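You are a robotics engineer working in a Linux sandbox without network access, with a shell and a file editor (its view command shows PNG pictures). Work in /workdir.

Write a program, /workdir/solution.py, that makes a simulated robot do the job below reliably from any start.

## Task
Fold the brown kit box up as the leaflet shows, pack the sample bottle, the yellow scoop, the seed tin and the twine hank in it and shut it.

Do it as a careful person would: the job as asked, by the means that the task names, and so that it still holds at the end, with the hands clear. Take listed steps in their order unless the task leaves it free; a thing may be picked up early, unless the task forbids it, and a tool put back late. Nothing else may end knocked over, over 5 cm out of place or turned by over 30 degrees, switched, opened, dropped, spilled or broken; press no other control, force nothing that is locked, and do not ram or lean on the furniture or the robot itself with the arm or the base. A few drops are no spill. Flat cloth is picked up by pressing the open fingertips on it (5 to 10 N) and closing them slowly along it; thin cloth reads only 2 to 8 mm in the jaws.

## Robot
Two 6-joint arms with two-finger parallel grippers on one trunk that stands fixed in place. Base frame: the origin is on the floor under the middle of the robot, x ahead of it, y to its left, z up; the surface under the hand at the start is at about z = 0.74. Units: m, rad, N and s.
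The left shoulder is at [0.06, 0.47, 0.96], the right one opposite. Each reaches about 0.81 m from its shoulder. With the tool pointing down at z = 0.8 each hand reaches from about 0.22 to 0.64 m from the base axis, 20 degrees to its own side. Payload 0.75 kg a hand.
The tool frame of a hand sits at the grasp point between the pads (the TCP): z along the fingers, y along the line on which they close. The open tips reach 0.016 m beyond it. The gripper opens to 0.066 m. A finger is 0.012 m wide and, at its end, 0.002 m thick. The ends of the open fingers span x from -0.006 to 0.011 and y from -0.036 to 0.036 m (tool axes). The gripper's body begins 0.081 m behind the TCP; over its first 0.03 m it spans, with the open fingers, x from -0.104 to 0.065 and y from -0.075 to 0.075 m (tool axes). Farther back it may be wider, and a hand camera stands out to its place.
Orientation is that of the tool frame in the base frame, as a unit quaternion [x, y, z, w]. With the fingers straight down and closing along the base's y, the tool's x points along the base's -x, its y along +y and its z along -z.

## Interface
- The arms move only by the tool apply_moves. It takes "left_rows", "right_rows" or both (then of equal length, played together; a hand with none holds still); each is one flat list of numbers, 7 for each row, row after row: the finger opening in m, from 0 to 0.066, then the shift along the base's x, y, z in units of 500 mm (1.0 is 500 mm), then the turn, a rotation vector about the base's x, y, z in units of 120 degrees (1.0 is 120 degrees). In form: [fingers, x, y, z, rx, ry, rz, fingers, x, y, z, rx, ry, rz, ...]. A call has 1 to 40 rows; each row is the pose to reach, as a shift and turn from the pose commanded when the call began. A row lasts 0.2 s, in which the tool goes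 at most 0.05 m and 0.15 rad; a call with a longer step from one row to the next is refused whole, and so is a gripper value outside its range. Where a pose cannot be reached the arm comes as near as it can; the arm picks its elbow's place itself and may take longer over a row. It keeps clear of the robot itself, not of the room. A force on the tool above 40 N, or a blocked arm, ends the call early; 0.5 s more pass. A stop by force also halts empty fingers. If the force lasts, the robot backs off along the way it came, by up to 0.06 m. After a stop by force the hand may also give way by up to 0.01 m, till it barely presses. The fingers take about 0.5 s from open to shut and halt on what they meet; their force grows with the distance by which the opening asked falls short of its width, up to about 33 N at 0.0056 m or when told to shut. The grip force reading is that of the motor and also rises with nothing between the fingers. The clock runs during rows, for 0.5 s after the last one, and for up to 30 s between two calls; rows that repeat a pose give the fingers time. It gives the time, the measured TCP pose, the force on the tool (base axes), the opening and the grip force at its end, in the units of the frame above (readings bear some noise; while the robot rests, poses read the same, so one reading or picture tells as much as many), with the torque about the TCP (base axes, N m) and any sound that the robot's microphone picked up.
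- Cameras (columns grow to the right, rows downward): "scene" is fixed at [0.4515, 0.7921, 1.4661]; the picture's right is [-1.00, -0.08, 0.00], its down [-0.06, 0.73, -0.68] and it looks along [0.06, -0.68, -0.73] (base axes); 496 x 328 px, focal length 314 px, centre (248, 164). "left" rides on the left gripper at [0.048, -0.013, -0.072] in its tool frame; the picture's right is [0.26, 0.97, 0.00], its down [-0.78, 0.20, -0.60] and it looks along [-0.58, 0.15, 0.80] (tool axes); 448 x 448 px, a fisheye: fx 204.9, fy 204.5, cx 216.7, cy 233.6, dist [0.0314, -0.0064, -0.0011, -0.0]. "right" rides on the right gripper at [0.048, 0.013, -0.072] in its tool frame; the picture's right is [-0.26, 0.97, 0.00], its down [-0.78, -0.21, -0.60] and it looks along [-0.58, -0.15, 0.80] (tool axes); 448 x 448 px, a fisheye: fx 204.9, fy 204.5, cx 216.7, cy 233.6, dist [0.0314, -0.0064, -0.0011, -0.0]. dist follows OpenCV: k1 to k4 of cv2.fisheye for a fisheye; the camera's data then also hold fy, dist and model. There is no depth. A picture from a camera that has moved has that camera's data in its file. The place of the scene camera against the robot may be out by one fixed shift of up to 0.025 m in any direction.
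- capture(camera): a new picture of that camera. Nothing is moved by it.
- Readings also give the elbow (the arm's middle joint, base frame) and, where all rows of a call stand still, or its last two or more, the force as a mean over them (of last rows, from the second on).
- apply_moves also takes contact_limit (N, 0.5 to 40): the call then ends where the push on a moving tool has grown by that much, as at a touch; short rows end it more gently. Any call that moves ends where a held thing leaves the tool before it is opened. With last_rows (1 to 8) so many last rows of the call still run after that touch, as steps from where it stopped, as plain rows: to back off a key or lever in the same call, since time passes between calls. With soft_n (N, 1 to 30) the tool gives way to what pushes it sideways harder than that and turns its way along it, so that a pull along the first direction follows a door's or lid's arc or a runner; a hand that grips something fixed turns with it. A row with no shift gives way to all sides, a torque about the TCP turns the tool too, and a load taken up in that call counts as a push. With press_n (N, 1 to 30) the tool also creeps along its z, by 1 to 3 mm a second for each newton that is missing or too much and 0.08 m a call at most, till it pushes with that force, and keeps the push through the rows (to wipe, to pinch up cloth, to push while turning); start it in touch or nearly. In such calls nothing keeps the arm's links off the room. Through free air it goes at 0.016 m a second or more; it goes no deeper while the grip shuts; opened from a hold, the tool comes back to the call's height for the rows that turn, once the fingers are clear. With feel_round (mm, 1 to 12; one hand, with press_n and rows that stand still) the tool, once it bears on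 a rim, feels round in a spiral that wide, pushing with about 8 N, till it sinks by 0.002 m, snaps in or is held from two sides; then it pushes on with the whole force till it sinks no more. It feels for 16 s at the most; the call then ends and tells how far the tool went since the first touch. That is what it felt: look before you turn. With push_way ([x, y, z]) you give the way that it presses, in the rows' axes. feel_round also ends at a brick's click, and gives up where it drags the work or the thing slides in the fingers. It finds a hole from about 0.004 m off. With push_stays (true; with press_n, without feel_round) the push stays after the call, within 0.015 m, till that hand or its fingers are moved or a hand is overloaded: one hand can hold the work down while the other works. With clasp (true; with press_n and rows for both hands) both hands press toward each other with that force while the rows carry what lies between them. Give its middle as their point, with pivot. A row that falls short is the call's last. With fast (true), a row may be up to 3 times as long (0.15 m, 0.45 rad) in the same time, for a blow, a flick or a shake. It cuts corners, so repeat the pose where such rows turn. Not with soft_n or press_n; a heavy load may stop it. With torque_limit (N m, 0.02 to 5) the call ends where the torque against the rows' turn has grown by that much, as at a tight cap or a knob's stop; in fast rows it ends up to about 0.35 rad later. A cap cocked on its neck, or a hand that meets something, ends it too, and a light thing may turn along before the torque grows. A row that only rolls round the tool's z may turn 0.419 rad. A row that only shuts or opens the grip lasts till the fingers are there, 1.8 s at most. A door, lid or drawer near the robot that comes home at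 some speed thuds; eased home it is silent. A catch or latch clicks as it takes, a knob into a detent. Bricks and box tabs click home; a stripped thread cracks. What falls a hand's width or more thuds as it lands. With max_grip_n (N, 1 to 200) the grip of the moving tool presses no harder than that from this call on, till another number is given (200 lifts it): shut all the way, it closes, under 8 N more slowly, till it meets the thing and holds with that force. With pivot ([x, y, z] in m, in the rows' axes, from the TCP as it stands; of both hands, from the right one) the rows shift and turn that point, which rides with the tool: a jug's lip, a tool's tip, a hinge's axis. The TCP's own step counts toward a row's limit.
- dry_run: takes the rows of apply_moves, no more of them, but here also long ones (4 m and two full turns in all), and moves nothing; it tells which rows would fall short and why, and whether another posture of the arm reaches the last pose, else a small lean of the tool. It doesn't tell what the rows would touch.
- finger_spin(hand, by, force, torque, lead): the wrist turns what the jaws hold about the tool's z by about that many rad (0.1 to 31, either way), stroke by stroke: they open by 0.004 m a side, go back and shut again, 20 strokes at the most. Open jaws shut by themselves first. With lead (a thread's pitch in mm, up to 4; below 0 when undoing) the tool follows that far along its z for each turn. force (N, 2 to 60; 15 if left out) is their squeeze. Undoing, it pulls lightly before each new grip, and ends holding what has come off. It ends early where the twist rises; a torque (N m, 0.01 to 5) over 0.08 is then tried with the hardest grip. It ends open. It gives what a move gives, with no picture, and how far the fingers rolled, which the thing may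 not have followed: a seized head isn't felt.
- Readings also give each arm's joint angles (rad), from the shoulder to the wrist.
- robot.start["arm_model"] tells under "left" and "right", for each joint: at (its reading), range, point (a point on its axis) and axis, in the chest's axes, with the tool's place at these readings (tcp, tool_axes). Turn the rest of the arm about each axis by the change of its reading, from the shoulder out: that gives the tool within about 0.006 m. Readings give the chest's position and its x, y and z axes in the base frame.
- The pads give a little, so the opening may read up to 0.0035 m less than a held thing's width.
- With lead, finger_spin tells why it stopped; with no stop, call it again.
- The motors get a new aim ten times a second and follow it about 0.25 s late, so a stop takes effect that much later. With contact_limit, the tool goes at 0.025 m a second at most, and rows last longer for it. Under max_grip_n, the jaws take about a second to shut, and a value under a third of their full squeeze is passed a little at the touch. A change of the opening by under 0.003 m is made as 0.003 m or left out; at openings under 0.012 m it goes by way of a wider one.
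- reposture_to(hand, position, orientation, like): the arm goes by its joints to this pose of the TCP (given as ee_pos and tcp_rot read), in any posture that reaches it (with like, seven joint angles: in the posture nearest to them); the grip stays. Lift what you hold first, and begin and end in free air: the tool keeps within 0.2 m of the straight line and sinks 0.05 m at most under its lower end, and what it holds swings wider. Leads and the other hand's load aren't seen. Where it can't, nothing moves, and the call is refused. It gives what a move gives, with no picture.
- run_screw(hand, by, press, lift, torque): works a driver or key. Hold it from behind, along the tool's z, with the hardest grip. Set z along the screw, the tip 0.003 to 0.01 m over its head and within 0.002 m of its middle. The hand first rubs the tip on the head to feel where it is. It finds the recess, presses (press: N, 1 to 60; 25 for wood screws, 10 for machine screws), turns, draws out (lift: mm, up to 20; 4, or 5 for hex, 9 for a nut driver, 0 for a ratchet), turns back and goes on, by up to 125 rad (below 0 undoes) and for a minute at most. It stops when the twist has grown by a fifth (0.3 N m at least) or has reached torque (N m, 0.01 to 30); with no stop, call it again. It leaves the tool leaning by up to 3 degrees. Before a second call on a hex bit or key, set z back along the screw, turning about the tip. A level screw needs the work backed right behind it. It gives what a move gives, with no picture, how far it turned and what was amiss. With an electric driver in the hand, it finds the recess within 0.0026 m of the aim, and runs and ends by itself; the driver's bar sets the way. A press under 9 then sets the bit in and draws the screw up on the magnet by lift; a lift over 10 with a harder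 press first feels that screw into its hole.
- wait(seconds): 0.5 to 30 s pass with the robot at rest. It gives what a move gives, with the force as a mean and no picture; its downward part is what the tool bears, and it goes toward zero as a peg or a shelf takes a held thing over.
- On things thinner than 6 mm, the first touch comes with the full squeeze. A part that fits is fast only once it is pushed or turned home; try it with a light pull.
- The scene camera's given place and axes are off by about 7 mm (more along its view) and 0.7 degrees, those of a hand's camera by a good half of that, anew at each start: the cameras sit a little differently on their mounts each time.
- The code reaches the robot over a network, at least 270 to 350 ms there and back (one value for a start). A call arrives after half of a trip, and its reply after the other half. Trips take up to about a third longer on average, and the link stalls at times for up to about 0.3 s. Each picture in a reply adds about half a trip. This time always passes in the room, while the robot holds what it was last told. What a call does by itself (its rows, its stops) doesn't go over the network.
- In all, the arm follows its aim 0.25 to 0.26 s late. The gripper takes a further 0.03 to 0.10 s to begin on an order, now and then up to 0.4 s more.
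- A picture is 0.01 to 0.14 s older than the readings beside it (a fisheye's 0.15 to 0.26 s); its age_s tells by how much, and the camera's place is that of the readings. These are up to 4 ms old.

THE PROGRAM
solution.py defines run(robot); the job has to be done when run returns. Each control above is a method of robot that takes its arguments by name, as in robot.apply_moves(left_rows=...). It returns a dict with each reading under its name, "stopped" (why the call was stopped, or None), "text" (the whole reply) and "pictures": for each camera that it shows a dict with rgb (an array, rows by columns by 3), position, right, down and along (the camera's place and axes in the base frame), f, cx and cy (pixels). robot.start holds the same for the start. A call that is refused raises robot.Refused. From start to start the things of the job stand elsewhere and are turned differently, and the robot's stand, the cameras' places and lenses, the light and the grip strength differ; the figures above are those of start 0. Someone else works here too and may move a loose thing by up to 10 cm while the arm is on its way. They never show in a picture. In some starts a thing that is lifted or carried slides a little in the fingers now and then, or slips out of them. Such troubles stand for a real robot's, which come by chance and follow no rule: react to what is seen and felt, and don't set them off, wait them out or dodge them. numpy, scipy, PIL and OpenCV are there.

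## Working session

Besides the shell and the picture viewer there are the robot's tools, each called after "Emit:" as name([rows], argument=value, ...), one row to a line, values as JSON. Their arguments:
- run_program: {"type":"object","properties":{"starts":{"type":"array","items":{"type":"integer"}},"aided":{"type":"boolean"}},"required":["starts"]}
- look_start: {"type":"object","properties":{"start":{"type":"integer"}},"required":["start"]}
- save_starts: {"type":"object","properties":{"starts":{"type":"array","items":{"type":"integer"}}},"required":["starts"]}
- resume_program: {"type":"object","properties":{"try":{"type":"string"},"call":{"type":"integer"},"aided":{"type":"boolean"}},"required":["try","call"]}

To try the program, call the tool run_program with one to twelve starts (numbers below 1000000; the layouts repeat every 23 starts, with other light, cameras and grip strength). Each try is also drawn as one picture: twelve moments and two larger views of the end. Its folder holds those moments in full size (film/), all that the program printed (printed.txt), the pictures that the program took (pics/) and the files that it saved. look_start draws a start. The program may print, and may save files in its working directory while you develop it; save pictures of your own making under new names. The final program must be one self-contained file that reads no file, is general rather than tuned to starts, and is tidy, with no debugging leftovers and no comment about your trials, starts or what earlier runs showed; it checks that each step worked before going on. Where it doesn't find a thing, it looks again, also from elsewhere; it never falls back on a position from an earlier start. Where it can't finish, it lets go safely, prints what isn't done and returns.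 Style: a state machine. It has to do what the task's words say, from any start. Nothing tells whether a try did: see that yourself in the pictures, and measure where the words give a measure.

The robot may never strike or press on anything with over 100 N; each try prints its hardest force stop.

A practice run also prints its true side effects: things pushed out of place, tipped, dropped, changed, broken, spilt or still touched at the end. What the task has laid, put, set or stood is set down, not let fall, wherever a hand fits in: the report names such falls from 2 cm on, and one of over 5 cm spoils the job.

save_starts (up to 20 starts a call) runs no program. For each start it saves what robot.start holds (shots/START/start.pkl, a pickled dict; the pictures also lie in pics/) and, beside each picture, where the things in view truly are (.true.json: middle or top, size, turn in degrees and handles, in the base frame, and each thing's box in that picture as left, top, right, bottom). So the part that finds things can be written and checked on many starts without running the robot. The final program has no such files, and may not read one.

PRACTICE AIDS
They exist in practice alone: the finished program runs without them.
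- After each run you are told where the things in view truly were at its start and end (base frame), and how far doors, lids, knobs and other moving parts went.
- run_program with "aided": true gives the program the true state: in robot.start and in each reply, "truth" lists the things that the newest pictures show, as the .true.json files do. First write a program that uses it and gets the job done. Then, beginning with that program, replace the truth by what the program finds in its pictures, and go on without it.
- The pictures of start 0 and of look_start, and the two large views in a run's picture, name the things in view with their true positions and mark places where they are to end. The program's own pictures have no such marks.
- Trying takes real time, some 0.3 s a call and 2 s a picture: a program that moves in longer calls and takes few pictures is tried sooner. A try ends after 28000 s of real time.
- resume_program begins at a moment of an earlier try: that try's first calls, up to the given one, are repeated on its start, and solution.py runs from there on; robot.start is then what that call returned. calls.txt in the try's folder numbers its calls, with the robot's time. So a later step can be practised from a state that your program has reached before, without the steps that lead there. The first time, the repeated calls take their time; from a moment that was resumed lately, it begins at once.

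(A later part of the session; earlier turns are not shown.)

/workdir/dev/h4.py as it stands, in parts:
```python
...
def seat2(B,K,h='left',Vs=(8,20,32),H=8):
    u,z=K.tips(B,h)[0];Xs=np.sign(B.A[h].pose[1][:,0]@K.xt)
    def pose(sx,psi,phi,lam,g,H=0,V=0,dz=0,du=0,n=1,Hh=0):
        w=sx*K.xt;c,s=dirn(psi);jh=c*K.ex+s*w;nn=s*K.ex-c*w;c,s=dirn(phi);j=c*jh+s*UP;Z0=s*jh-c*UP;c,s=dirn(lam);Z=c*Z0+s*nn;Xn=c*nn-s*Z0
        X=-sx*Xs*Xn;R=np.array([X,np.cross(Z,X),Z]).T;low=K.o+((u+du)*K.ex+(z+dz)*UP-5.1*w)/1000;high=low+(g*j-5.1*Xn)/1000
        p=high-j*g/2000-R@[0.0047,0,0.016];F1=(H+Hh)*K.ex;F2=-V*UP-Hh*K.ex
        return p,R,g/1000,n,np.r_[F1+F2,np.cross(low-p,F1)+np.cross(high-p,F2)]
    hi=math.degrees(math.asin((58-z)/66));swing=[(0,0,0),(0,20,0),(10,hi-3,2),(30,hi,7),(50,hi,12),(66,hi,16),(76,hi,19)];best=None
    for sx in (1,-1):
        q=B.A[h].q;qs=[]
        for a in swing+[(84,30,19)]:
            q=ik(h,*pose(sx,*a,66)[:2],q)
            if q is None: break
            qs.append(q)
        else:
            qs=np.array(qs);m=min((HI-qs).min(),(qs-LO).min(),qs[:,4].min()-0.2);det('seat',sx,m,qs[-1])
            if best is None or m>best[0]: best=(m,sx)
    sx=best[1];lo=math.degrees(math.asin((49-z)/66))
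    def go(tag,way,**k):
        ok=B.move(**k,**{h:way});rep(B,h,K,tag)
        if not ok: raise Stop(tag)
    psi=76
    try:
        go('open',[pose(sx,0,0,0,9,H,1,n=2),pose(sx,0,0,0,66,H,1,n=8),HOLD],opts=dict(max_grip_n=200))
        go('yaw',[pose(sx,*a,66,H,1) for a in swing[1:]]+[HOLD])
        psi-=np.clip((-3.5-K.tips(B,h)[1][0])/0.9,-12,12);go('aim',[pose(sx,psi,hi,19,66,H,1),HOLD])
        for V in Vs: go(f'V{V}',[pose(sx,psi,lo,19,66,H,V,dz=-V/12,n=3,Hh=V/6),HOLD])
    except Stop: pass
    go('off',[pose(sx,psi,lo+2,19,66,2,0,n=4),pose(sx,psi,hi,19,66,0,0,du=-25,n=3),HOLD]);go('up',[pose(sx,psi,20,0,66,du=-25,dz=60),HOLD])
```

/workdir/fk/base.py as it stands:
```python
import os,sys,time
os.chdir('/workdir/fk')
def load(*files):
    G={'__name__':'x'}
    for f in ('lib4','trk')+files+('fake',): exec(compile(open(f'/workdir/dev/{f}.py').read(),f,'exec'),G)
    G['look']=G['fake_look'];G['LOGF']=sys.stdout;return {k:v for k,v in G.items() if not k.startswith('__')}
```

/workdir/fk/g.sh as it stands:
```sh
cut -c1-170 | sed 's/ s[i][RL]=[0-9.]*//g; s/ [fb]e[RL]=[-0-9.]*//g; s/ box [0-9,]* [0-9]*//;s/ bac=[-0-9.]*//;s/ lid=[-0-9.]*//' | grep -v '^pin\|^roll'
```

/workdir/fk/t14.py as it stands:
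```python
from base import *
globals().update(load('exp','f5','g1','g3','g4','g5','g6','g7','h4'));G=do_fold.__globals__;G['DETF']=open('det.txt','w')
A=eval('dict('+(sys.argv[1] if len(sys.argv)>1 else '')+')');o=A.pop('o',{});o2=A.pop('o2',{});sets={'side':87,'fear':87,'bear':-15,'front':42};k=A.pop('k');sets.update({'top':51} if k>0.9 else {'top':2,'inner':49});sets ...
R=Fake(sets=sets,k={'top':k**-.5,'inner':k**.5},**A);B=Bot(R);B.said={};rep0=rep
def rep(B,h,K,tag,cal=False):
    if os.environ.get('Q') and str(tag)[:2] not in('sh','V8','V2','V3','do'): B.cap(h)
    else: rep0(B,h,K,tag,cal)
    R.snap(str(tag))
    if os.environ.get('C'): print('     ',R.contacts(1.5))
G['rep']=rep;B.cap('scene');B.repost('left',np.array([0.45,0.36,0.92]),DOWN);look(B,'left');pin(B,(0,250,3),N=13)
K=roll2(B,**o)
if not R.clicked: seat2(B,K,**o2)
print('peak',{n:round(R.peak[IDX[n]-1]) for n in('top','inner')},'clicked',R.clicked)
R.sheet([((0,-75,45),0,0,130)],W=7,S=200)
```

Emit:
run_program(starts=[3,9,17,1], aided=true)

```text
start 3: the program ran to its end; ended at 278 s after 136 calls; force stops 5, the hardest at 40 N; side effects: none; picture: runs/066_start3/film.png
truly, at the start (base frame, m): brown kit box middle [0.421, 0.289, 0.741], turned -76.0 degrees; sample bottle middle [0.431, -0.017, 0.759], turned 16.0 degrees; brown kit box inside top [0.423, 0.29, 0.743], turned -76.0 degrees; yellow scoop middle [0.534, 0.012, 0.759], turned 16.0 degrees; seed tin middle [0.446, -0.101, 0.759], turned 16.0 degrees; twine hank middle [0.552, -0.071, 0.759], turned 16.0 degrees; brown kit box front wall middle [0.335, 0.267, 0.741], turned to -0.0 degrees (shut 90.0, open 0.0); brown kit box wall top middle [0.311, 0.261, 0.741], turned to -0.0 degrees (shut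 90.0, open 0.0); brown kit box inner wall middle [0.288, 0.255, 0.741], turned to -0.0 degrees (shut 90.0, open 0.0); brown kit box right front ear middle [0.364, 0.148, 0.741], turned to 0.0 degrees (shut 90.0, open 0.0); brown kit box right side middle [0.452, 0.17, 0.741], turned to 0.0 degrees (shut 90.0, open 0.0); brown kit box back wall middle [0.506, 0.311, 0.741], turned to -0.0 degrees (shut 90.0, open 0.0); brown kit box left front ear middle [0.303, 0.386, 0.741], turned to -0.0 degrees (shut 90.0, open 0.0); brown kit box left side middle [0.39, 0.409, 0.741], turned to 0.0 degrees (shut 90.0, open 0.0); brown kit box right back ear middle [0.536, 0.192, 0.741], turned to 0.0 degrees (shut 90.0, open 0.0); brown kit box left back ear middle [0.475, 0.43, 0.741], turned to 0.0 degrees (shut 90.0, open 0.0)
truly, at the end (base frame, m): brown kit box middle [0.462, 0.476, 0.742], turned -113.0 degrees; sample bottle middle [0.431, -0.017, 0.759], turned 16.0 degrees; brown kit box inside top [0.463, 0.476, 0.743], turned -113.0 degrees; yellow scoop middle [0.534, 0.012, 0.759], turned 16.0 degrees; seed tin middle [0.446, -0.101, 0.759], turned 16.0 degrees; twine hank middle [0.552, -0.071, 0.759], turned 16.0 degrees; brown kit box right side middle [0.414, 0.367, 0.753], turned to 33.1 degrees (shut 90.0, open 0.0); brown kit box right back ear middle [0.495, 0.332, 0.753], turned to 0.2 degrees (shut 90.0, open 0.0); brown kit box right front ear middle [0.332, 0.403, 0.753], turned to 0.3 degrees (shut 90.0, open 0.0); brown kit box back wall middle [0.543, 0.441, 0.742], turned to -0.0 degrees (shut 90.0, open 0.0); brown kit box front wall middle [0.381, 0.511, 0.742], turned to 0.1 degrees (shut 90.0, open 0.0); brown kit box wall top middle [0.358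, 0.521, 0.742], turned to -0.0 degrees (shut 90.0, open 0.0); brown kit box right lid wing middle [0.577, 0.304, 0.742], turned to 1.1 degrees (shut 90.0, open 0.0); brown kit box inner wall middle [0.335, 0.531, 0.742], turned to -0.0 degrees (shut 90.0, open 0.0); brown kit box lid middle [0.619, 0.409, 0.742], turned to 0.0 degrees (shut 90.0, open 0.0); brown kit box left side middle [0.504, 0.573, 0.763], turned to 79.4 degrees (shut 90.0, open 0.0)
truly, parts that move: brown kit box front wall turns from 90 (shut) to 0 (open) degrees: -0 at the start, -0 to 0.6 on the way, 0.1 at the end; brown kit box wall top turns from 90 (shut) to 0 (open) degrees: -0 at the start, -0 to -0 on the way, -0 at the end; brown kit box inner wall turns from 90 (shut) to 0 (open) degrees: -0 at the start, -0 to -0 on the way, -0 at the end; brown kit box right front ear turns from 90 (shut) to 0 (open) degrees: 0 at the start, 0 to 0.3 on the way, 0.3 at the end; brown kit box right side turns from 90 (shut) to 0 (open) degrees: 0 at the start, 0 to 71.5 on the way, 33.1 at the end; brown kit box back wall turns from 90 (shut) to 0 (open) degrees: -0 at the start, -0.2 to 1.8 on the way, -0 at the end; brown kit box left front ear turns from 90 (shut) to 0 (open) degrees: -0 at the start, -10.1 to -0 on the way, -1.3 at the end; brown kit box left side turns from 90 (shut) to 0 (open) degrees: 0 at the start, 0 to 139.3 on the way, 79.4 at the end

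start 9: the program ran to its end; ended at 161 s after 76 calls; force stops 0; side effects: kit is still touched; kit right side is still touched; picture: runs/066_start9/film.png
truly, at the start (base frame, m): brown kit box middle [0.445, 0.305, 0.741], turned -176.0 degrees; sample bottle middle [0.399, -0.105, 0.759], turned -109.0 degrees; brown kit box inside top [0.445, 0.303, 0.743], turned -176.0 degrees; yellow scoop middle [0.364, -0.206, 0.759], turned -109.0 degrees; seed tin middle [0.322, -0.069, 0.759], turned -109.0 degrees; twine hank middle [0.286, -0.173, 0.759], turned -109.0 degrees; brown kit box right side middle [0.322, 0.296, 0.741], turned to 0.0 degrees (shut 90.0, open 0.0); goods board middle [0.342, -0.134, 0.748], turned -109.0 degrees; brown kit box back wall middle [0.452, 0.217, 0.741], turned to -0.0 degrees (shut 90.0, open 0.0); brown kit box right back ear middle [0.329, 0.208, 0.741], turned to 0.0 degrees (shut 90.0, open 0.0); brown kit box front wall middle [0.439, 0.393, 0.741], turned to -0.0 degrees (shut 90.0, open 0.0); brown kit box right front ear middle [0.316, 0.386, 0.741], turned to -0.0 degrees (shut 90.0, open 0.0); brown kit box wall top middle [0.437, 0.418, 0.741], turned to -0.0 degrees (shut 90.0, open 0.0); brown kit box inner wall middle [0.435, 0.442, 0.741], turned to -0.0 degrees (shut 90.0, open 0.0); brown kit box lid middle [0.458, 0.134, 0.741], turned to -0.0 degrees (shut 90.0, open 0.0); brown kit box left side middle [0.568, 0.313, 0.741], turned to 0.0 degrees (shut 90.0, open 0.0)
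truly, at the end (base frame, m): brown kit box middle [0.548, 0.306, 0.741], turned 180.0 degrees; sample bottle middle [0.399, -0.105, 0.759], turned -109.0 degrees; brown kit box inside top [0.548, 0.304, 0.743], turned 180.0 degrees; yellow scoop middle [0.364, -0.206, 0.759], turned -109.0 degrees; seed tin middle [0.322, -0.069, 0.759], turned -109.0 degrees; twine hank middle [0.286, -0.173, 0.759], turned -109.0 degrees; brown kit box right side middle [0.434, 0.306, 0.759], turned to 54.5 degrees (shut 90.0, open 0.0); brown kit box right back ear middle [0.434, 0.219, 0.759], turned to 0.4 degrees (shut 90.0, open 0.0); brown kit box right front ear middle [0.435, 0.397, 0.759], turned to 0.5 degrees (shut 90.0, open 0.0); brown kit box back wall middle [0.548, 0.218, 0.742], turned to 0.0 degrees (shut 90.0, open 0.0); brown kit box front wall middle [0.549, 0.394, 0.742], turned to 0.1 degrees (shut 90.0, open 0.0); brown kit box wall top middle [0.549, 0.419, 0.742], turned to -0.0 degrees (shut 90.0, open 0.0); brown kit box inner wall middle [0.549, 0.444, 0.742], turned to -0.0 degrees (shut 90.0, open 0.0); brown kit box right lid wing middle [0.435, 0.133, 0.742], turned to 0.7 degrees (shut 90.0, open 0.0); brown kit box lid middle [0.548, 0.135, 0.742], turned to -0.1 degrees (shut 90.0, open 0.0); brown kit box left side middle [0.671, 0.306, 0.742], turned to 0.1 degrees (shut 90.0, open 0.0)
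truly, parts that move: brown kit box right side turns from 90 (shut) to 0 (open) degrees: 0 at the start, -0.1 to 56.7 on the way, 54.5 at the end; brown kit box back wall turns from 90 (shut) to 0 (open) degrees: -0 at the start, -0 to 0.1 on the way, 0 at the end; brown kit box right back ear turns from 90 (shut) to 0 (open) degrees: 0 at the start, 0 to 0.4 on the way, 0.4 at the end; brown kit box front wall turns from 90 (shut) to 0 (open) degrees: -0 at the start, -0 to 0.1 on the way, 0.1 at the end; brown kit box right front ear turns from 90 (shut) to 0 (open) degrees: -0 at the start, -0 to 0.5 on the way, 0.5 at the end; brown kit box wall top turns from 90 (shut) to 0 (open) degrees: -0 at the start, -0 to -0 on the way, -0 at the end; brown kit box inner wall turns from 90 (shut) to 0 (open) degrees: -0 at the start, -0 to -0 on the way, -0 at the end; brown kit box lid turns from 90 (shut) to 0 (open) degrees: -0 at the start, -0.1 to -0 on the way, -0.1 at the end

start 17: the program ran to its end; ended at 476 s after 229 calls; force stops 1, the hardest at 40 N; side effects: kit inner is still touched; kit lid is still touched; picture: runs/066_start17/film.png
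truly, at the start (base frame, m): brown kit box middle [0.467, 0.322, 0.741], turned 29.0 degrees; sample bottle middle [0.611, -0.046, 0.759], turned -109.0 degrees; brown kit box inside top [0.466, 0.323, 0.743], turned 29.0 degrees; yellow scoop middle [0.576, -0.147, 0.759], turned -109.0 degrees; seed tin middle [0.534, -0.011, 0.759], turned -109.0 degrees; twine hank middle [0.498, -0.115, 0.759], turned -109.0 degrees; brown kit box left front ear middle [0.403, 0.183, 0.741], turned to -0.0 degrees (shut 90.0, open 0.0); brown kit box left side middle [0.359, 0.262, 0.741], turned to 0.0 degrees (shut 90.0, open 0.0); brown kit box front wall middle [0.51, 0.245, 0.741], turned to -0.0 degrees (shut 90.0, open 0.0); brown kit box wall top middle [0.522, 0.223, 0.741], turned to -0.0 degrees (shut 90.0, open 0.0); brown kit box inner wall middle [0.534, 0.202, 0.741], turned to -0.0 degrees (shut 90.0, open 0.0); brown kit box left back ear middle [0.317, 0.338, 0.741], turned to 0.0 degrees (shut 90.0, open 0.0); brown kit box back wall middle [0.424, 0.399, 0.741], turned to -0.0 degrees (shut 90.0, open 0.0); brown kit box left lid wing middle [0.283, 0.418, 0.741], turned to 0.0 degrees (shut 90.0, open 0.0); brown kit box right front ear middle [0.618, 0.303, 0.741], turned to -0.0 degrees (shut 90.0, open 0.0); brown kit box right side middle [0.574, 0.382, 0.741], turned to 0.0 degrees (shut 90.0, open 0.0)
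truly, at the end (base frame, m): brown kit box middle [0.378, 0.234, 0.757], turned 156.0 degrees; sample bottle middle [0.611, -0.046, 0.759], turned -109.0 degrees; brown kit box inside top [0.377, 0.233, 0.758], turned 156.0 degrees; seed tin middle [0.534, -0.011, 0.759], turned -109.0 degrees; twine hank middle [0.498, -0.115, 0.759], turned -109.0 degrees; brown kit box inner wall middle [0.426, 0.345, 0.8], turned to 57.8 degrees (shut 90.0, open 0.0); brown kit box lid middle [0.31, 0.078, 0.741], turned to 5.0 degrees (shut 90.0, open 0.0); brown kit box wall top middle [0.422, 0.336, 0.779], turned to 2.0 degrees (shut 90.0, open 0.0); brown kit box front wall middle [0.413, 0.314, 0.774], turned to 2.7 degrees (shut 90.0, open 0.0); brown kit box back wall middle [0.343, 0.154, 0.743], turned to 5.2 degrees (shut 90.0, open 0.0); brown kit box left front ear middle [0.471, 0.259, 0.791], turned to 86.4 degrees (shut 90.0, open 0.0); brown kit box right front ear middle [0.333, 0.319, 0.791], turned to 87.7 degrees (shut 90.0, open 0.0); brown kit box left back ear middle [0.444, 0.109, 0.762], turned to -18.6 degrees (shut 90.0, open 0.0); brown kit box left lid wing middle [0.413, 0.031, 0.742], turned to 0.1 degrees (shut 90.0, open 0.0); brown kit box lid flap middle [0.279, 0.006, 0.742], turned to 1.4 degrees (shut 90.0, open 0.0); brown kit box right back ear middle [0.242, 0.197, 0.762], turned to -18.7 degrees (shut 90.0, open 0.0)
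truly, parts that move: brown kit box left front ear turns from 90 (shut) to 0 (open) degrees: -0 at the start, -39.7 to 161.7 on the way, 86.4 at the end; brown kit box left side turns from 90 (shut) to 0 (open) degrees: 0 at the start, 0 to 149.7 on the way, 87.2 at the end; brown kit box front wall turns from 90 (shut) to 0 (open) degrees: -0 at the start, -0.1 to 2.7 on the way, 2.7 at the end; brown kit box wall top turns from 90 (shut) to 0 (open) degrees: -0 at the start, -0 to 14.4 on the way, 2 at the end; brown kit box inner wall turns from 90 (shut) to 0 (open) degrees: -0 at the start, -0.2 to 94.7 on the way, 57.8 at the end; brown kit box left back ear turns from 90 (shut) to 0 (open) degrees: 0 at the start, -39.7 to 0 on the way, -18.6 at the end; brown kit box back wall turns from 90 (shut) to 0 (open) degrees: -0 at the start, -1.8 to 5.4 on the way, 5.2 at the end; brown kit box left lid wing turns from 90 (shut) to 0 (open) degrees: 0 at the start, 0 to 0.1 on the way, 0.1 at the end

start 1: the program ran to its end; ended at 440 s after 235 calls; force stops 2, the hardest at 40 N; side effects: kit flap is still touched; picture: runs/066_start1/film.png
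truly, at the start (base frame, m): brown kit box middle [0.434, 0.327, 0.741], turned 26.0 degrees; sample bottle middle [0.506, -0.09, 0.759], turned -125.0 degrees; brown kit box inside top [0.433, 0.329, 0.743], turned 26.0 degrees; yellow scoop middle [0.445, -0.178, 0.759], turned -125.0 degrees; seed tin middle [0.441, -0.035, 0.759], turned -125.0 degrees; twine hank middle [0.378, -0.125, 0.759], turned -125.0 degrees; brown kit box left front ear middle [0.364, 0.192, 0.741], turned to -0.0 degrees (shut 90.0, open 0.0); brown kit box left side middle [0.324, 0.273, 0.741], turned to 0.0 degrees (shut 90.0, open 0.0); brown kit box front wall middle [0.473, 0.248, 0.741], turned to -0.0 degrees (shut 90.0, open 0.0); brown kit box wall top middle [0.484, 0.226, 0.741], turned to -0.0 degrees (shut 90.0, open 0.0); brown kit box inner wall middle [0.495, 0.204, 0.741], turned to -0.0 degrees (shut 90.0, open 0.0); goods board middle [0.442, -0.103, 0.748], turned -125.0 degrees; brown kit box left back ear middle [0.285, 0.352, 0.741], turned to 0.0 degrees (shut 90.0, open 0.0); brown kit box back wall middle [0.395, 0.406, 0.741], turned to -0.0 degrees (shut 90.0, open 0.0); brown kit box right front ear middle [0.584, 0.3, 0.741], turned to -0.0 degrees (shut 90.0, open 0.0); brown kit box right side middle [0.545, 0.381, 0.741], turned to 0.0 degrees (shut 90.0, open 0.0)
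truly, at the end (base frame, m): brown kit box middle [0.444, 0.355, 0.742], turned 161.0 degrees; brown kit box inside top [0.443, 0.354, 0.743], turned 161.0 degrees; seed tin middle [0.441, -0.035, 0.759], turned -125.0 degrees; brown kit box lid flap middle [0.362, 0.119, 0.741], turned to -0.1 degrees (shut 90.0, open 0.0); brown kit box inner wall middle [0.469, 0.429, 0.794], turned to 72.0 degrees (shut 90.0, open 0.0); brown kit box wall top middle [0.475, 0.444, 0.779], turned to 20.0 degrees (shut 90.0, open 0.0); brown kit box front wall middle [0.47, 0.431, 0.759], turned to 52.5 degrees (shut 90.0, open 0.0); brown kit box lid middle [0.388, 0.193, 0.742], turned to -0.0 degrees (shut 90.0, open 0.0); brown kit box right front ear middle [0.394, 0.441, 0.764], turned to 86.4 degrees (shut 90.0, open 0.0); brown kit box right side middle [0.347, 0.389, 0.763], turned to 86.9 degrees (shut 90.0, open 0.0); brown kit box right lid wing middle [0.28, 0.228, 0.742], turned to 1.4 degrees (shut 90.0, open 0.0); brown kit box left front ear middle [0.546, 0.388, 0.772], turned to 87.5 degrees (shut 90.0, open 0.0); brown kit box back wall middle [0.415, 0.272, 0.742], turned to 0.0 degrees (shut 90.0, open 0.0); brown kit box left side middle [0.548, 0.319, 0.761], turned to 66.2 degrees (shut 90.0, open 0.0); brown kit box right back ear middle [0.309, 0.312, 0.762], turned to -26.2 degrees (shut 90.0, open 0.0); brown kit box left lid wing middle [0.494, 0.154, 0.742], turned to 0.0 degrees (shut 90.0, open 0.0)
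truly, parts that move: brown kit box left front ear turns from 90 (shut) to 0 (open) degrees: -0 at the start, -14.2 to 161.4 on the way, 87.5 at the end; brown kit box left side turns from 90 (shut) to 0 (open) degrees: 0 at the start, 0 to 141.2 on the way, 66.2 at the end; brown kit box front wall turns from 90 (shut) to 0 (open) degrees: -0 at the start, -0 to 91.1 on the way, 52.5 at the end; brown kit box wall top turns from 90 (shut) to 0 (open) degrees: -0 at the start, -0 to 41.8 on the way, 20 at the end; brown kit box inner wall turns from 90 (shut) to 0 (open) degrees: -0 at the start, -0 to 124.9 on the way, 72 at the end; brown kit box left back ear turns from 90 (shut) to 0 (open) degrees: 0 at the start, -14.1 to 0.2 on the way, -0.4 at the end; brown kit box back wall turns from 90 (shut) to 0 (open) degrees: -0 at the start, -1.1 to 2.8 on the way, 0 at the end; brown kit box right front ear turns from 90 (shut) to 0 (open) degrees: -0 at the start, -44.5 to 157.6 on the way, 86.4 at the end
```

```bash
cd /workdir; for s in 3 9 17 1; do echo "== $s"; cat runs/066_start$s/out.txt | cut -c1-170 | grep -v '^  H' | tail -22; done
```

```text
== 3
  ! row 3 (left hand): the force on the tool passed its limit a 3
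sideL psi118 r0.35 0 A>28 8 B>48 21 Z>139 = 75 in 53s
  ! row 5 (left hand): the force on the tool passed its limit a 6
sideL d44 137 P16:22>137 P26:7>135 a34 = 80 in 26s
  ! row 8 (left hand): the force on the tool passed its limit a 12
  ! row 9 (left hand): the force on the tool passed its limit a 11
  ! row 10 (left hand): the force on the tool passed its limit  11
sideR psi61 r0.39 0 A>7! 7 B>12! 12 B>14! 14 B>22! 22 Z>24! 18 B>46 24 Z>72! 6 B>14! 14 B>52 22 Z>72! = 33 in 171s
== 9
              ~~~~~~^^^^^^^^^^^^^^^^^^^^^^^^^^^^^^^^^^^^^^^^^^^^^^^^^^^^^^^^^^^^^^^^^^^^^^^^^^^^^^^^^^^^^^^^^^^^^^^^^^^^^^^^^^^
  File "solution.py", line 102, in move
    if q is None or (q>HI).any() or (q<LO).any() or abs(q[4])<0.2: raise RuntimeError(f'unreachable {h} {p} {q}')
                                                                   ^^^^^^^^^^^^^^^^^^^^^^^^^^^^^^^^^^^^^^^^^^^^^^
RuntimeError: unreachable left [0.4662 0.2997 0.7571] [ 0.283   1.2263  0.7379  0.2526  1.988  -1.3144]

== 17
sideL psi119 r0.37 0 (-4.0) 1 (-3.6) 1 A>29 9 B>56 25 Z>140 = 75 in 71s
sideL d48 138 P16:23>142 P26:35>150 a34 = 87 in 24s
  ! row 9 (left hand): the force on the tool passed its limit a 12
sideR psi63 r0.48 0 A>30 10 B>58 23 Z>76! 22 Z>137 = 73 in 70s
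sideR d49 139 P16:22>143 P26:40>151 a44 = 74 in 26s
pin (137, 0.8896103896103896) [-0. -2. -2.] 18:-2,-4,20 r0.65
fearR -16>162/163 side 90 (3.8, 13.0) 15:-0,-4,-1 = box 438,344,1 156 t0 fro=1.1 siR=88.0 feR=88.1 in 20s
fearL -19>162/163 side 92 (2.4, 12.9) 19:-4,-5,3 = box 445,341,1 155 t1 fro=1.2 feR=88.0 siL=87.2 feL=86.4 in 24s
inner psi68 r0.43 0 (-4.0) 0 (-5.0) 0 (-5.3) 0 (-5.7) -0 A>36 6 B>50 13 B>70 28 Z>99 = 52 in 109s
box 441,342,1 155 t0 inn=50.9
front psi74 r0.41 1 (-3.5) 1 miss 0 miss 0 miss 0 miss 0 miss 0 miss 0 miss 0 miss 0 miss = 0 in 73s
== 1
fearR -26>158/163 side 88 (2.3, 12.6) 16:2,-2,0 = box 437,347,1 156 t0 siR=88.1 feR=86.4 beR=-26.2 in 20s
fearL -0>161/163 side 90 (3.0, 13.0) 18:-3,-3,3 = box 440,346,1 155 t0 fro=1.2 siL=82.6 feL=85.7 in 21s
inner psi67 r0.43 0 (-4.0) 0 A>36 6 B>49 14 B>76 37 Z>99 = 48 in 68s
box 439,346,1 155 t0 top=5.3 inn=42.5
front psi74 r0.41 1 A>40 18 Z>91 = 46 in 31s
roll box 439,346,1 155 t0 fro=46.5 top=5.6 inn=42.7 siR=87.4 feR=86.4 beR=-26.2 siL=82.2 feL=87.5
up H7 V2 [[-65.8, 36.0], [0.2, 35.8]] 19:10,-0,3 g 66.0 0.9 box 439,346,4 156 t3 fro=90.6 bac=2.6 siR=87.1 feR=90.9 siL=82.1 feL=90.5 
tilt H5 V2 [[-33.9, 92.3], [-0.9, 35.1]] 15:5,3,1 g 66.0 0.6 box 439,346,5 155 t4 feR=91.1 feL=90.6 
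over H4 V0 [[-20.7, 73.0], [-1.7, 39.8]] 16:1,1,2 g 38.3 0.5 box 439,345,8 155 t5 top=6.5 inn=45.2 lid=2.5 siR=87.0 feL=90.6 
flat H3 V4 [[-35.1, 46.0], [2.0, 35.2]] 19:5,-2,4 g 38.6 1.5 box 439,346,0 155 t0 fro=91.1 top=15.4 inn=82.4 siR=86.6 feR=102.7 siL=81.9 feL=95.1 
half H-1 V6 [[-27.8, 27.2], [2.2, 27.3]] 16:-1,-0,11 g 30.0 5.6 box 439,346,0 155 t0 fro=90.6 top=19.2 inn=114.5 feR=90.0 siL=83.3 feL=90.8 
shut H-3 V6 [[-7.0, 22.3], [7.2, 23.1]] 9:-4,-2,8 g 14.2 19.5 box 442,350,1 155 t0 fro=90.6 top=41.8 inn=124.6 siR=87.1 feR=89.9 siL=86.7 feL=89.9 
down H3 V6 [[-30.1, 2.5], [-2.0, 3.3]] 22:1,4,22 g 28.1 3.5 box 437,341,0 156 t0 fro=88.2 top=30.7 inn=113.5 siR=87.2 feR=89.4 siL=86.4 feL=89.4 
shut H3 V6 [[-8.6, 4.7], [17.8, 6.6]] 6:-1,-5,4 g 26.4 25.0 box 448,358,2 156 t1 fro=89.6 top=24.8 inn=119.9 bac=1.0 feR=89.5 siL=85.4 feL=89.5 
open [[6.9, 9.6], [72.9, 10.7]] 7:-2,3,1 g 66.0 0.0 box 449,359,1 156 t0 fro=52.5 top=20.1 inn=72.0 feR=86.4 siL=82.6 feL=87.5 
yaw [[5.9, 11.5], [12.4, 64.6]] 8:-1,4,2 g 66.0 0.1 box 448,354,1 158 t0 fro=52.8 top=20.2 inn=73.6 siL=75.6 
aim [[4.7, 65.6], [6.8, 12.9]] 22:-1,16,6 g 66.0 0.1 box 450,350,1 159 t0 fro=53.4 top=20.4 inn=74.9 feR=86.3 siL=68.5 feL=85.9 
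V8 [[8.2, 17.0], [8.4, 61.7]] 20:1,-6,19 g 66.0 0.6 box 446,354,5 160 t3 fro=48.9 top=21.8 inn=82.1 fla=-1.2 wiR=2.6 siL=68.4 feL=81.4 
  ! row 5 (left hand): the force on the tool passed its limit a 5
V20 [[8.4, 17.0], [10.3, 62.4]] 3:-0,4,3 g 66.0 0.4 box 444,355,1 161 t0 fro=48.8 top=21.5 inn=77.3 wiR=1.4 siL=69.2 feL=81.3 
off [[-38.8, 7.4], [-37.5, 60.3]] 23:0,1,2 g 66.0 0.0 box 444,355,1 161 t0 fro=52.5 top=20.0 inn=72.0 siR=86.9 feR=86.4 siL=61.5 feL=87.5 
up [[-39.2, 67.0], [-36.9, 89.1]] 17:0,-1,-0 g 66.0 0.1 box 444,355,1 161 t0  
```

```bash
cd /workdir && grep -n 'arrange\|carried\|^side' runs/066_start3/det.txt | cut -c1-150; sed -n '/^sideR psi/,$p' runs/066_start3/det.txt | cut -c1-190 | head -34; echo; cat runs/066_start9/det.txt | cut -c1-170 | grep -v 'bite\|mount' | head -30
```

```text
3:sideL psi118 r0.35
20:sideL psi118 r0.35 0 A>28 8 B>48 21 Z>139 = 75 in 53s
25:sideL d44 137 P16:22>137 P26:7>135 a34 = 80 in 26s
26:arrange sideR (0.38+0.33j) -99 [1.0]
27:  carried (1.9, 26.4) box 380,329,1 -99 t0 siL=80.5 feL=-1.3 beL=-1.4 t=102
28:sideR psi61 r0.39
72:sideR psi61 r0.39 0 A>7! 7 B>12! 12 B>14! 14 B>22! 22 Z>24! 18 B>46 24 Z>72! 6 B>14! 14 B>52 22 Z>72! = 33 in 171s
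sideR psi61 r0.39
      bite -3.0 -2.84 [[-15.8, 2.3], [43.0, -0.6]] 58.9 0.1 23:8,-1,22
      bite -2.55 -2.43 [[-16.5, 2.4], [40.9, 0.0]] 57.4 3.7 21:3,4,24
      bite -2.1 -2.05 [[-16.7, 2.4], [40.7, 0.4]] 57.4 9.9 23:8,-2,23
     seg 28 [-7.1  3.2 -3.6] 10:-2,10,17 (50.2, 0.1)
  0.1 I[-19.0, 2.6] s-0 20:-2,5,21 [0.1, 3.7, 9.9] -> 28 7 [] (50.2, 0.1) 10:-2,10,17 [-16.1, 3.6] 18 
      bite -3.0 -2.79 [[-16.4, 2.3], [44.3, -0.6]] 60.8 1.6 19:5,5,19
      bite -2.55 -2.33 [[-16.2, 2.1], [41.9, -0.2]] 58.1 1.4 17:5,3,19
      bite -2.1 -2.11 [[-17.9, 2.3], [38.2, 0.2]] 56.2 6.5 22:6,-1,23
     seg 58 [-6.3  8.6 -7.5] 29:-2,9,23 (42.2, 0.0)
  6.7 I[-19.8, 3.0] s-0 23:-5,7,23 [1.6, 1.4, 6.5] -> 58 12 [] (42.2, 0.0) 29:-2,9,23 [-13.2, 1.4] 37 
      bite -3.0 -2.88 [[-19.1, 2.7], [41.7, -0.3]] 60.8 2.5 19:6,-4,19
      bite -2.55 -2.47 [[-18.9, 2.5], [40.3, -0.1]] 59.3 4.0 17:4,2,19
      bite -2.1 -2.19 [[-19.2, 2.5], [40.1, 0.3]] 59.3 13.2 18:3,1,21
     seg 58 [-6.4  6.1 -6.2] 28:-2,8,23 (46.4, 0.0)
  11.6 I[-20.4, 2.8] s0 22:1,-4,23 [2.5, 4.0, 13.2] -> 58 14 [] (46.4, 0.0) 28:-2,8,23 [-18.2, 2.1] 30 
     seg 58 [-4.5  6.6 -5.6] 26:2,5,21 (46.0, 0.1)
  14.3 I[-21.2, 2.7] s0 18:-1,-0,20 [] -> 58 22 [] (46.0, 0.1) 26:2,5,21 [-17.4, 2.6] 27 
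     seg 52 [-3.4  4.3 -3.3] 14:5,6,19 (50.9, 1.1)
     seg 74 [-2.3  4.8 -3.3] 31:4,5,26 (43.7, 0.1)
  ! row 8 (left hand): the force on the tool passed its limit a 12
['clock: 183.8', 'left_ee_pos: [0.3661, 0.2907, 0.755]'] ['left_contact_force: [0.9, 0.6, 4.8]', 'right_contact_force: [1.4, 0.1, 1.1]', 'stopped in row 8 (left hand): the force on the tool 
  22.2 I[-22.0, 3.0] s0 21:-2,3,23 [] -> 140 24 [] (19.4, 0.0) 5:-1,-0,7 [-19.5, 2.9] 50 STOP
     seg 58 [-11.2   3.7  -6.7] 16:0,2,12 (50.2, 0.0)
  17.9 I[-25.2, 4.8] s0 14:-2,3,15 [] -> 58 46 [] (50.2, 0.0) 16:0,2,12 [-28.5, 1.5] 21 
     seg 53 [-10.9   2.5  -4.5] 5:1,4,8 (50.9, 1.3)
     seg 78 [-7.   4.1 -3.5] 30:2,6,19 (46.7, 0.2)
  ! row 9 (left hand): the force on the tool passed its limit a 11
['clock: 216.1', 'left_ee_pos: [0.3772, 0.317, 0.7638]'] ['left_contact_force: [-1.2, 2.5, 6.3]', 'right_contact_force: [1.0, 0.7, 1.4]', 'stopped in row 9 (left hand): the force on the tool
  23.9 I[-26.2, 4.1] s1 13:-3,2,15 [] -> 140 72 [] (35.3, 7.5) 7:-2,2,8 [-26.0, 4.7] 50 STOP
      bite -3.0 2.19 [[-29.7, 2.5], [31.8, -1.7]] 61.6 2.4 21:7,-6,14
      bite -2.55 2.43 [[-31.1, 1.9], [26.9, -1.9]] 58.1 2.2 17:5,-6,15
      bite -2.1 2.94 [[-29.6, 1.2], [25.0, -1.8]] 54.7 1.6 12:3,-3,11
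      bite -1.65 3.16 [[-29.1, 0.8], [23.0, -1.9]] 52.1 0.9 7:1,5,9

top  12:-11,8,1 g 65.9 0.0 box 445,305,0 -176 t0  (234, 0.9)
arrange sideR (0.48+0.31j) -176 [0.7]
   lag [[-16.5, 3.8], [22.6, 4.1]]
drag  8:0,-1,-0 g 65.9 0.0 box 484,308,1 -177 t0  (165, 0.98)
sideR psi150 r0.36
     seg 28 [-1.1 -2.1 -3.4] 24:1,-5,17 (52.8, 10.3)
  0.1 I[-18.9, 4.5] s-2 25:-2,-1,26 [2.5, 0.1, 6.7, 11.7] -> 28 28 [] (52.8, 10.3) 24:1,-5,17 [-11.9, 2.6] 19 
     seg 58 [-0.5 -2.3 -4.4] 25:2,-4,16 (46.4, 5.7)
  9.7 I[-19.2, 4.0] s-0 25:-3,-0,27 [2.1, 2.6, 7.8] -> 58 57 [] (46.4, 5.7) 25:2,-4,16 [-11.3, 3.0] 34 
     seg 50 [ 1.1 -2.2 -3.3] 26:3,-5,18 (50.2, 1.1)
     seg 72 [-2.9 -1.4 -1.4] 25:-0,-3,18 (47.9, 0.0)
     seg 140 [ 0.4  0.4 -1.8] 21:1,-0,20 (9.5, 0.1)
  20.3 I[-21.1, 4.2] s0 24:-5,-3,24 [] -> 140 28 [] (9.5, 0.1) 21:1,-0,20 [-18.0, 3.8] 50 
     seg 58 [ 1.1 -2.3 -4.6] 27:5,-3,17 (47.3, 4.9)
  14.5 I[-19.3, 4.4] s-0 26:-1,-0,28 [] -> 58 44 [] (47.3, 4.9) 27:5,-3,17 [-14.6, 2.9] 28 
     seg 52 [ 1.  -2.2 -3.5] 28:4,-2,20 (51.5, 0.0)
     seg 74 [ 1.3 -1.3  0.1] 35:7,-1,25 (53.6, 0.0)
     seg 140 [ 0.6  1.2 -3.1] 25:9,1,20 (9.5, 0.0)
  22.0 I[-22.0, 4.5] s0 22:-5,-2,23 [] -> 140 26 [] (9.5, 0.0) 25:9,1,20 [-18.7, 3.8] 50 
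     seg 58 [ 0.8 -2.4 -4.2] 26:3,-5,17 (46.7, 3.9)
  17.6 I[-19.2, 4.5] s-0 25:-2,0,26 [] -> 58 50 [] (46.7, 3.9) 26:3,-5,17 [-14.5, 3.3] 25 
     seg 54 [ 1.5 -1.6 -3.6] 27:3,-3,19 (49.6, 7.1)
     seg 80 [ 1.4 -1.2 -0.3] 32:5,-2,21 (49.4, 10.5)
              ~~~~~~^^^^^^^^^^^^^^^^^^^^^^^^^^^^^^^^^^^^^^^^^^^^^^^^^^^^^^^^^^^^^^^^^^^^^^^^^^^^^^^^^^^^^^^^^^^^^^^^^^^^^^^^^^^
  File "solution.py", line 102, in move
    if q is None or (q>HI).any() or (q<LO).any() or abs(q[4])<0.2: raise RuntimeError(f'unreachable {h} {p} {q}')
                                                                   ^^^^^^^^^^^^^^^^^^^^^^^^^^^^^^^^^^^^^^^^^^^^^^
RuntimeError: unreachable left [0.4662 0.2997 0.7571] [ 0.283   1.2263  0.7379  0.2526  1.988  -1.3144]
```

```bash
cd /workdir
sed -i 's/def seat2(B,K,h=.left.,Vs=(8,20,32),H=8):/def seat2(B,K,h="left",Vs=(8,20,30),H=8,hh=1\/6,U=-3.5):/; s/Hh=V\/6/Hh=V*hh/; s/(-3.5-K.tips/(U-K.tips/' dev/h4.py
cd fk; t(){ echo "== $1"; Q=1 C=$2 python t14.py "$1" 2>&1 | bash g.sh | grep -A${2:-0} '^shut\|^peak\|^V[23]\|^down' | grep -v '^--' | cut -c1-120; }; S="sets=dict(top=5,inner=43)"; (t "k=.85,$S,o2=dict(H=12,hh=.4)"  > a.txt;  t "k=.85,$S,o2=dict(H=6,hh=.4)"  >> a.txt) & (t "k=.85,$S,o2=dict(H=3,hh=.5,U=-5.5)"  > b.txt; t "k=.85,$S,o2=dict(H=12,hh=.2,U=-6)"  >> b.txt); wait; cat a.txt b.txt
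```

```text
== k=.85,sets=dict(top=5,inner=43),o2=dict(H=12,hh=.4)
shut H3 V10 [[-8.0, 14.8], [0.1, 15.2]] 6:2,-4,5 g 8.1 26.9 t0 fro=90.7 top=45.5 inn=133.8 
V20 [[-6.0, 37.3], [-2.6, 5.5]] 14:-8,-0,12 g 64.9 0.0 t0 top=44.2 inn=129.6 
V30 [[-8.4, 35.8], [-2.4, 5.4]] 24:-9,1,22 g 64.0 0.0 t0 top=44.1 inn=129.7 
peak {'top': 48, 'inner': 144} clicked False
== k=.85,sets=dict(top=5,inner=43),o2=dict(H=6,hh=.4)
shut H3 V10 [[-8.0, 14.8], [0.1, 15.2]] 6:2,-4,5 g 8.1 26.9 t0 fro=90.7 top=45.5 inn=133.8 
V20 [[-14.9, 17.2], [-3.4, 50.0]] 25:-9,-1,23 g 66.0 0.1 t1 fro=90.0 top=44.0 inn=125.6 
V30 [[-14.2, 17.1], [-4.4, 49.2]] 35:-9,-0,34 g 66.0 0.1 t1 fro=89.8 top=47.2 inn=123.6 
peak {'top': 48, 'inner': 144} clicked False
== k=.85,sets=dict(top=5,inner=43),o2=dict(H=3,hh=.5,U=-5.5)
shut H3 V10 [[-8.0, 14.8], [0.1, 15.2]] 6:2,-4,5 g 8.1 26.9 t0 fro=90.7 top=45.5 inn=133.8 
V20 [[-18.2, 16.9], [-6.1, 49.4]] 24:-8,-1,23 g 66.0 0.1 t0 top=42.5 inn=122.8 
V30 [[-17.4, 16.7], [-7.5, 48.4]] 34:-8,0,34 g 66.0 0.1 t0 fro=89.3 top=46.3 inn=120.3 
peak {'top': 48, 'inner': 144} clicked False
== k=.85,sets=dict(top=5,inner=43),o2=dict(H=12,hh=.2,U=-6)
shut H3 V10 [[-8.0, 14.8], [0.1, 15.2]] 6:2,-4,5 g 8.1 26.9 t0 fro=90.7 top=45.5 inn=133.8 
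V20 [[-5.4, 37.7], [-3.0, 5.5]] 14:-8,-0,12 g 64.9 0.0 t0 top=43.3 inn=129.7 
V30 [[-7.1, 36.5], [-2.9, 5.4]] 24:-8,1,22 g 64.0 0.0 t0 top=43.4 inn=129.6 
peak {'top': 48, 'inner': 144} clicked False
```

```bash
cd /workdir && for s in 3 17 1; do grep -B3 'P16:' runs/066_start$s/det.txt | grep -v 'clock\|passed its' | cut -c1-150; done
```

```text
[[-46.5, 4.1], [-20.6, 20.8]] 6:2,3,7 box 436,255,0 -76 t0 siL=134.6 feL=-1.8 beL=-1.8
sideL d44 137 P16:22>137 P26:7>135 a34 = 80 in 26s
sideL psi119 r0.37 0 (-4.0) 1 (-3.6) 1 A>29 9 B>56 25 Z>140 = 75 in 71s
[[-49.6, 4.8], [-23.5, 21.2]] 20:8,3,23 box 484,339,0 28 t0 siL=141.9 feL=-15.8 beL=-15.8
[[-54.8, 5.1], [-25.9, 18.6]] 32:6,-0,35 box 484,339,0 28 t0 siL=149.7 feL=-39.7 beL=-39.7
sideL d48 138 P16:23>142 P26:35>150 a34 = 87 in 24s
--
sideR psi63 r0.48 0 A>30 10 B>58 23 Z>76! 22 Z>137 = 73 in 70s
[[-67.8, 4.1], [-40.1, 20.3]] 21:5,-3,22 box 447,299,0 57 t0 siR=143.1 feR=-18.8 beR=-18.8 siL=86.2
[[-71.6, 4.4], [-42.6, 17.0]] 40:6,-9,40 box 446,299,0 57 t0 siR=151.2 feR=-46.5 beR=-46.5
sideR d49 139 P16:22>143 P26:40>151 a44 = 74 in 26s
[[-52.1, 5.3], [-26.1, 21.0]] 37:14,7,39 box 513,341,0 28 t0 siL=141.2 feL=-14.2 beL=-14.1
sideL d47 138 P16:23>138 P26:39>141 a38 = 137 in 18s
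--
sideR psi40 r0.53 0 A>28 7 B>26! 26 Z>140 = 78 in 52s
[[-53.0, 3.5], [-25.2, 20.1]] 17:3,3,20 box 459,297,0 26 t0 siR=141.8 feR=-15.5 beR=-15.5
[[-57.4, 2.6], [-28.6, 15.8]] 32:6,2,34 box 458,297,0 26 t0 siR=150.9 feR=-44.5 beR=-44.4
sideR d46 138 P16:20>142 P26:34>151 a33 = 88 in 25s
```

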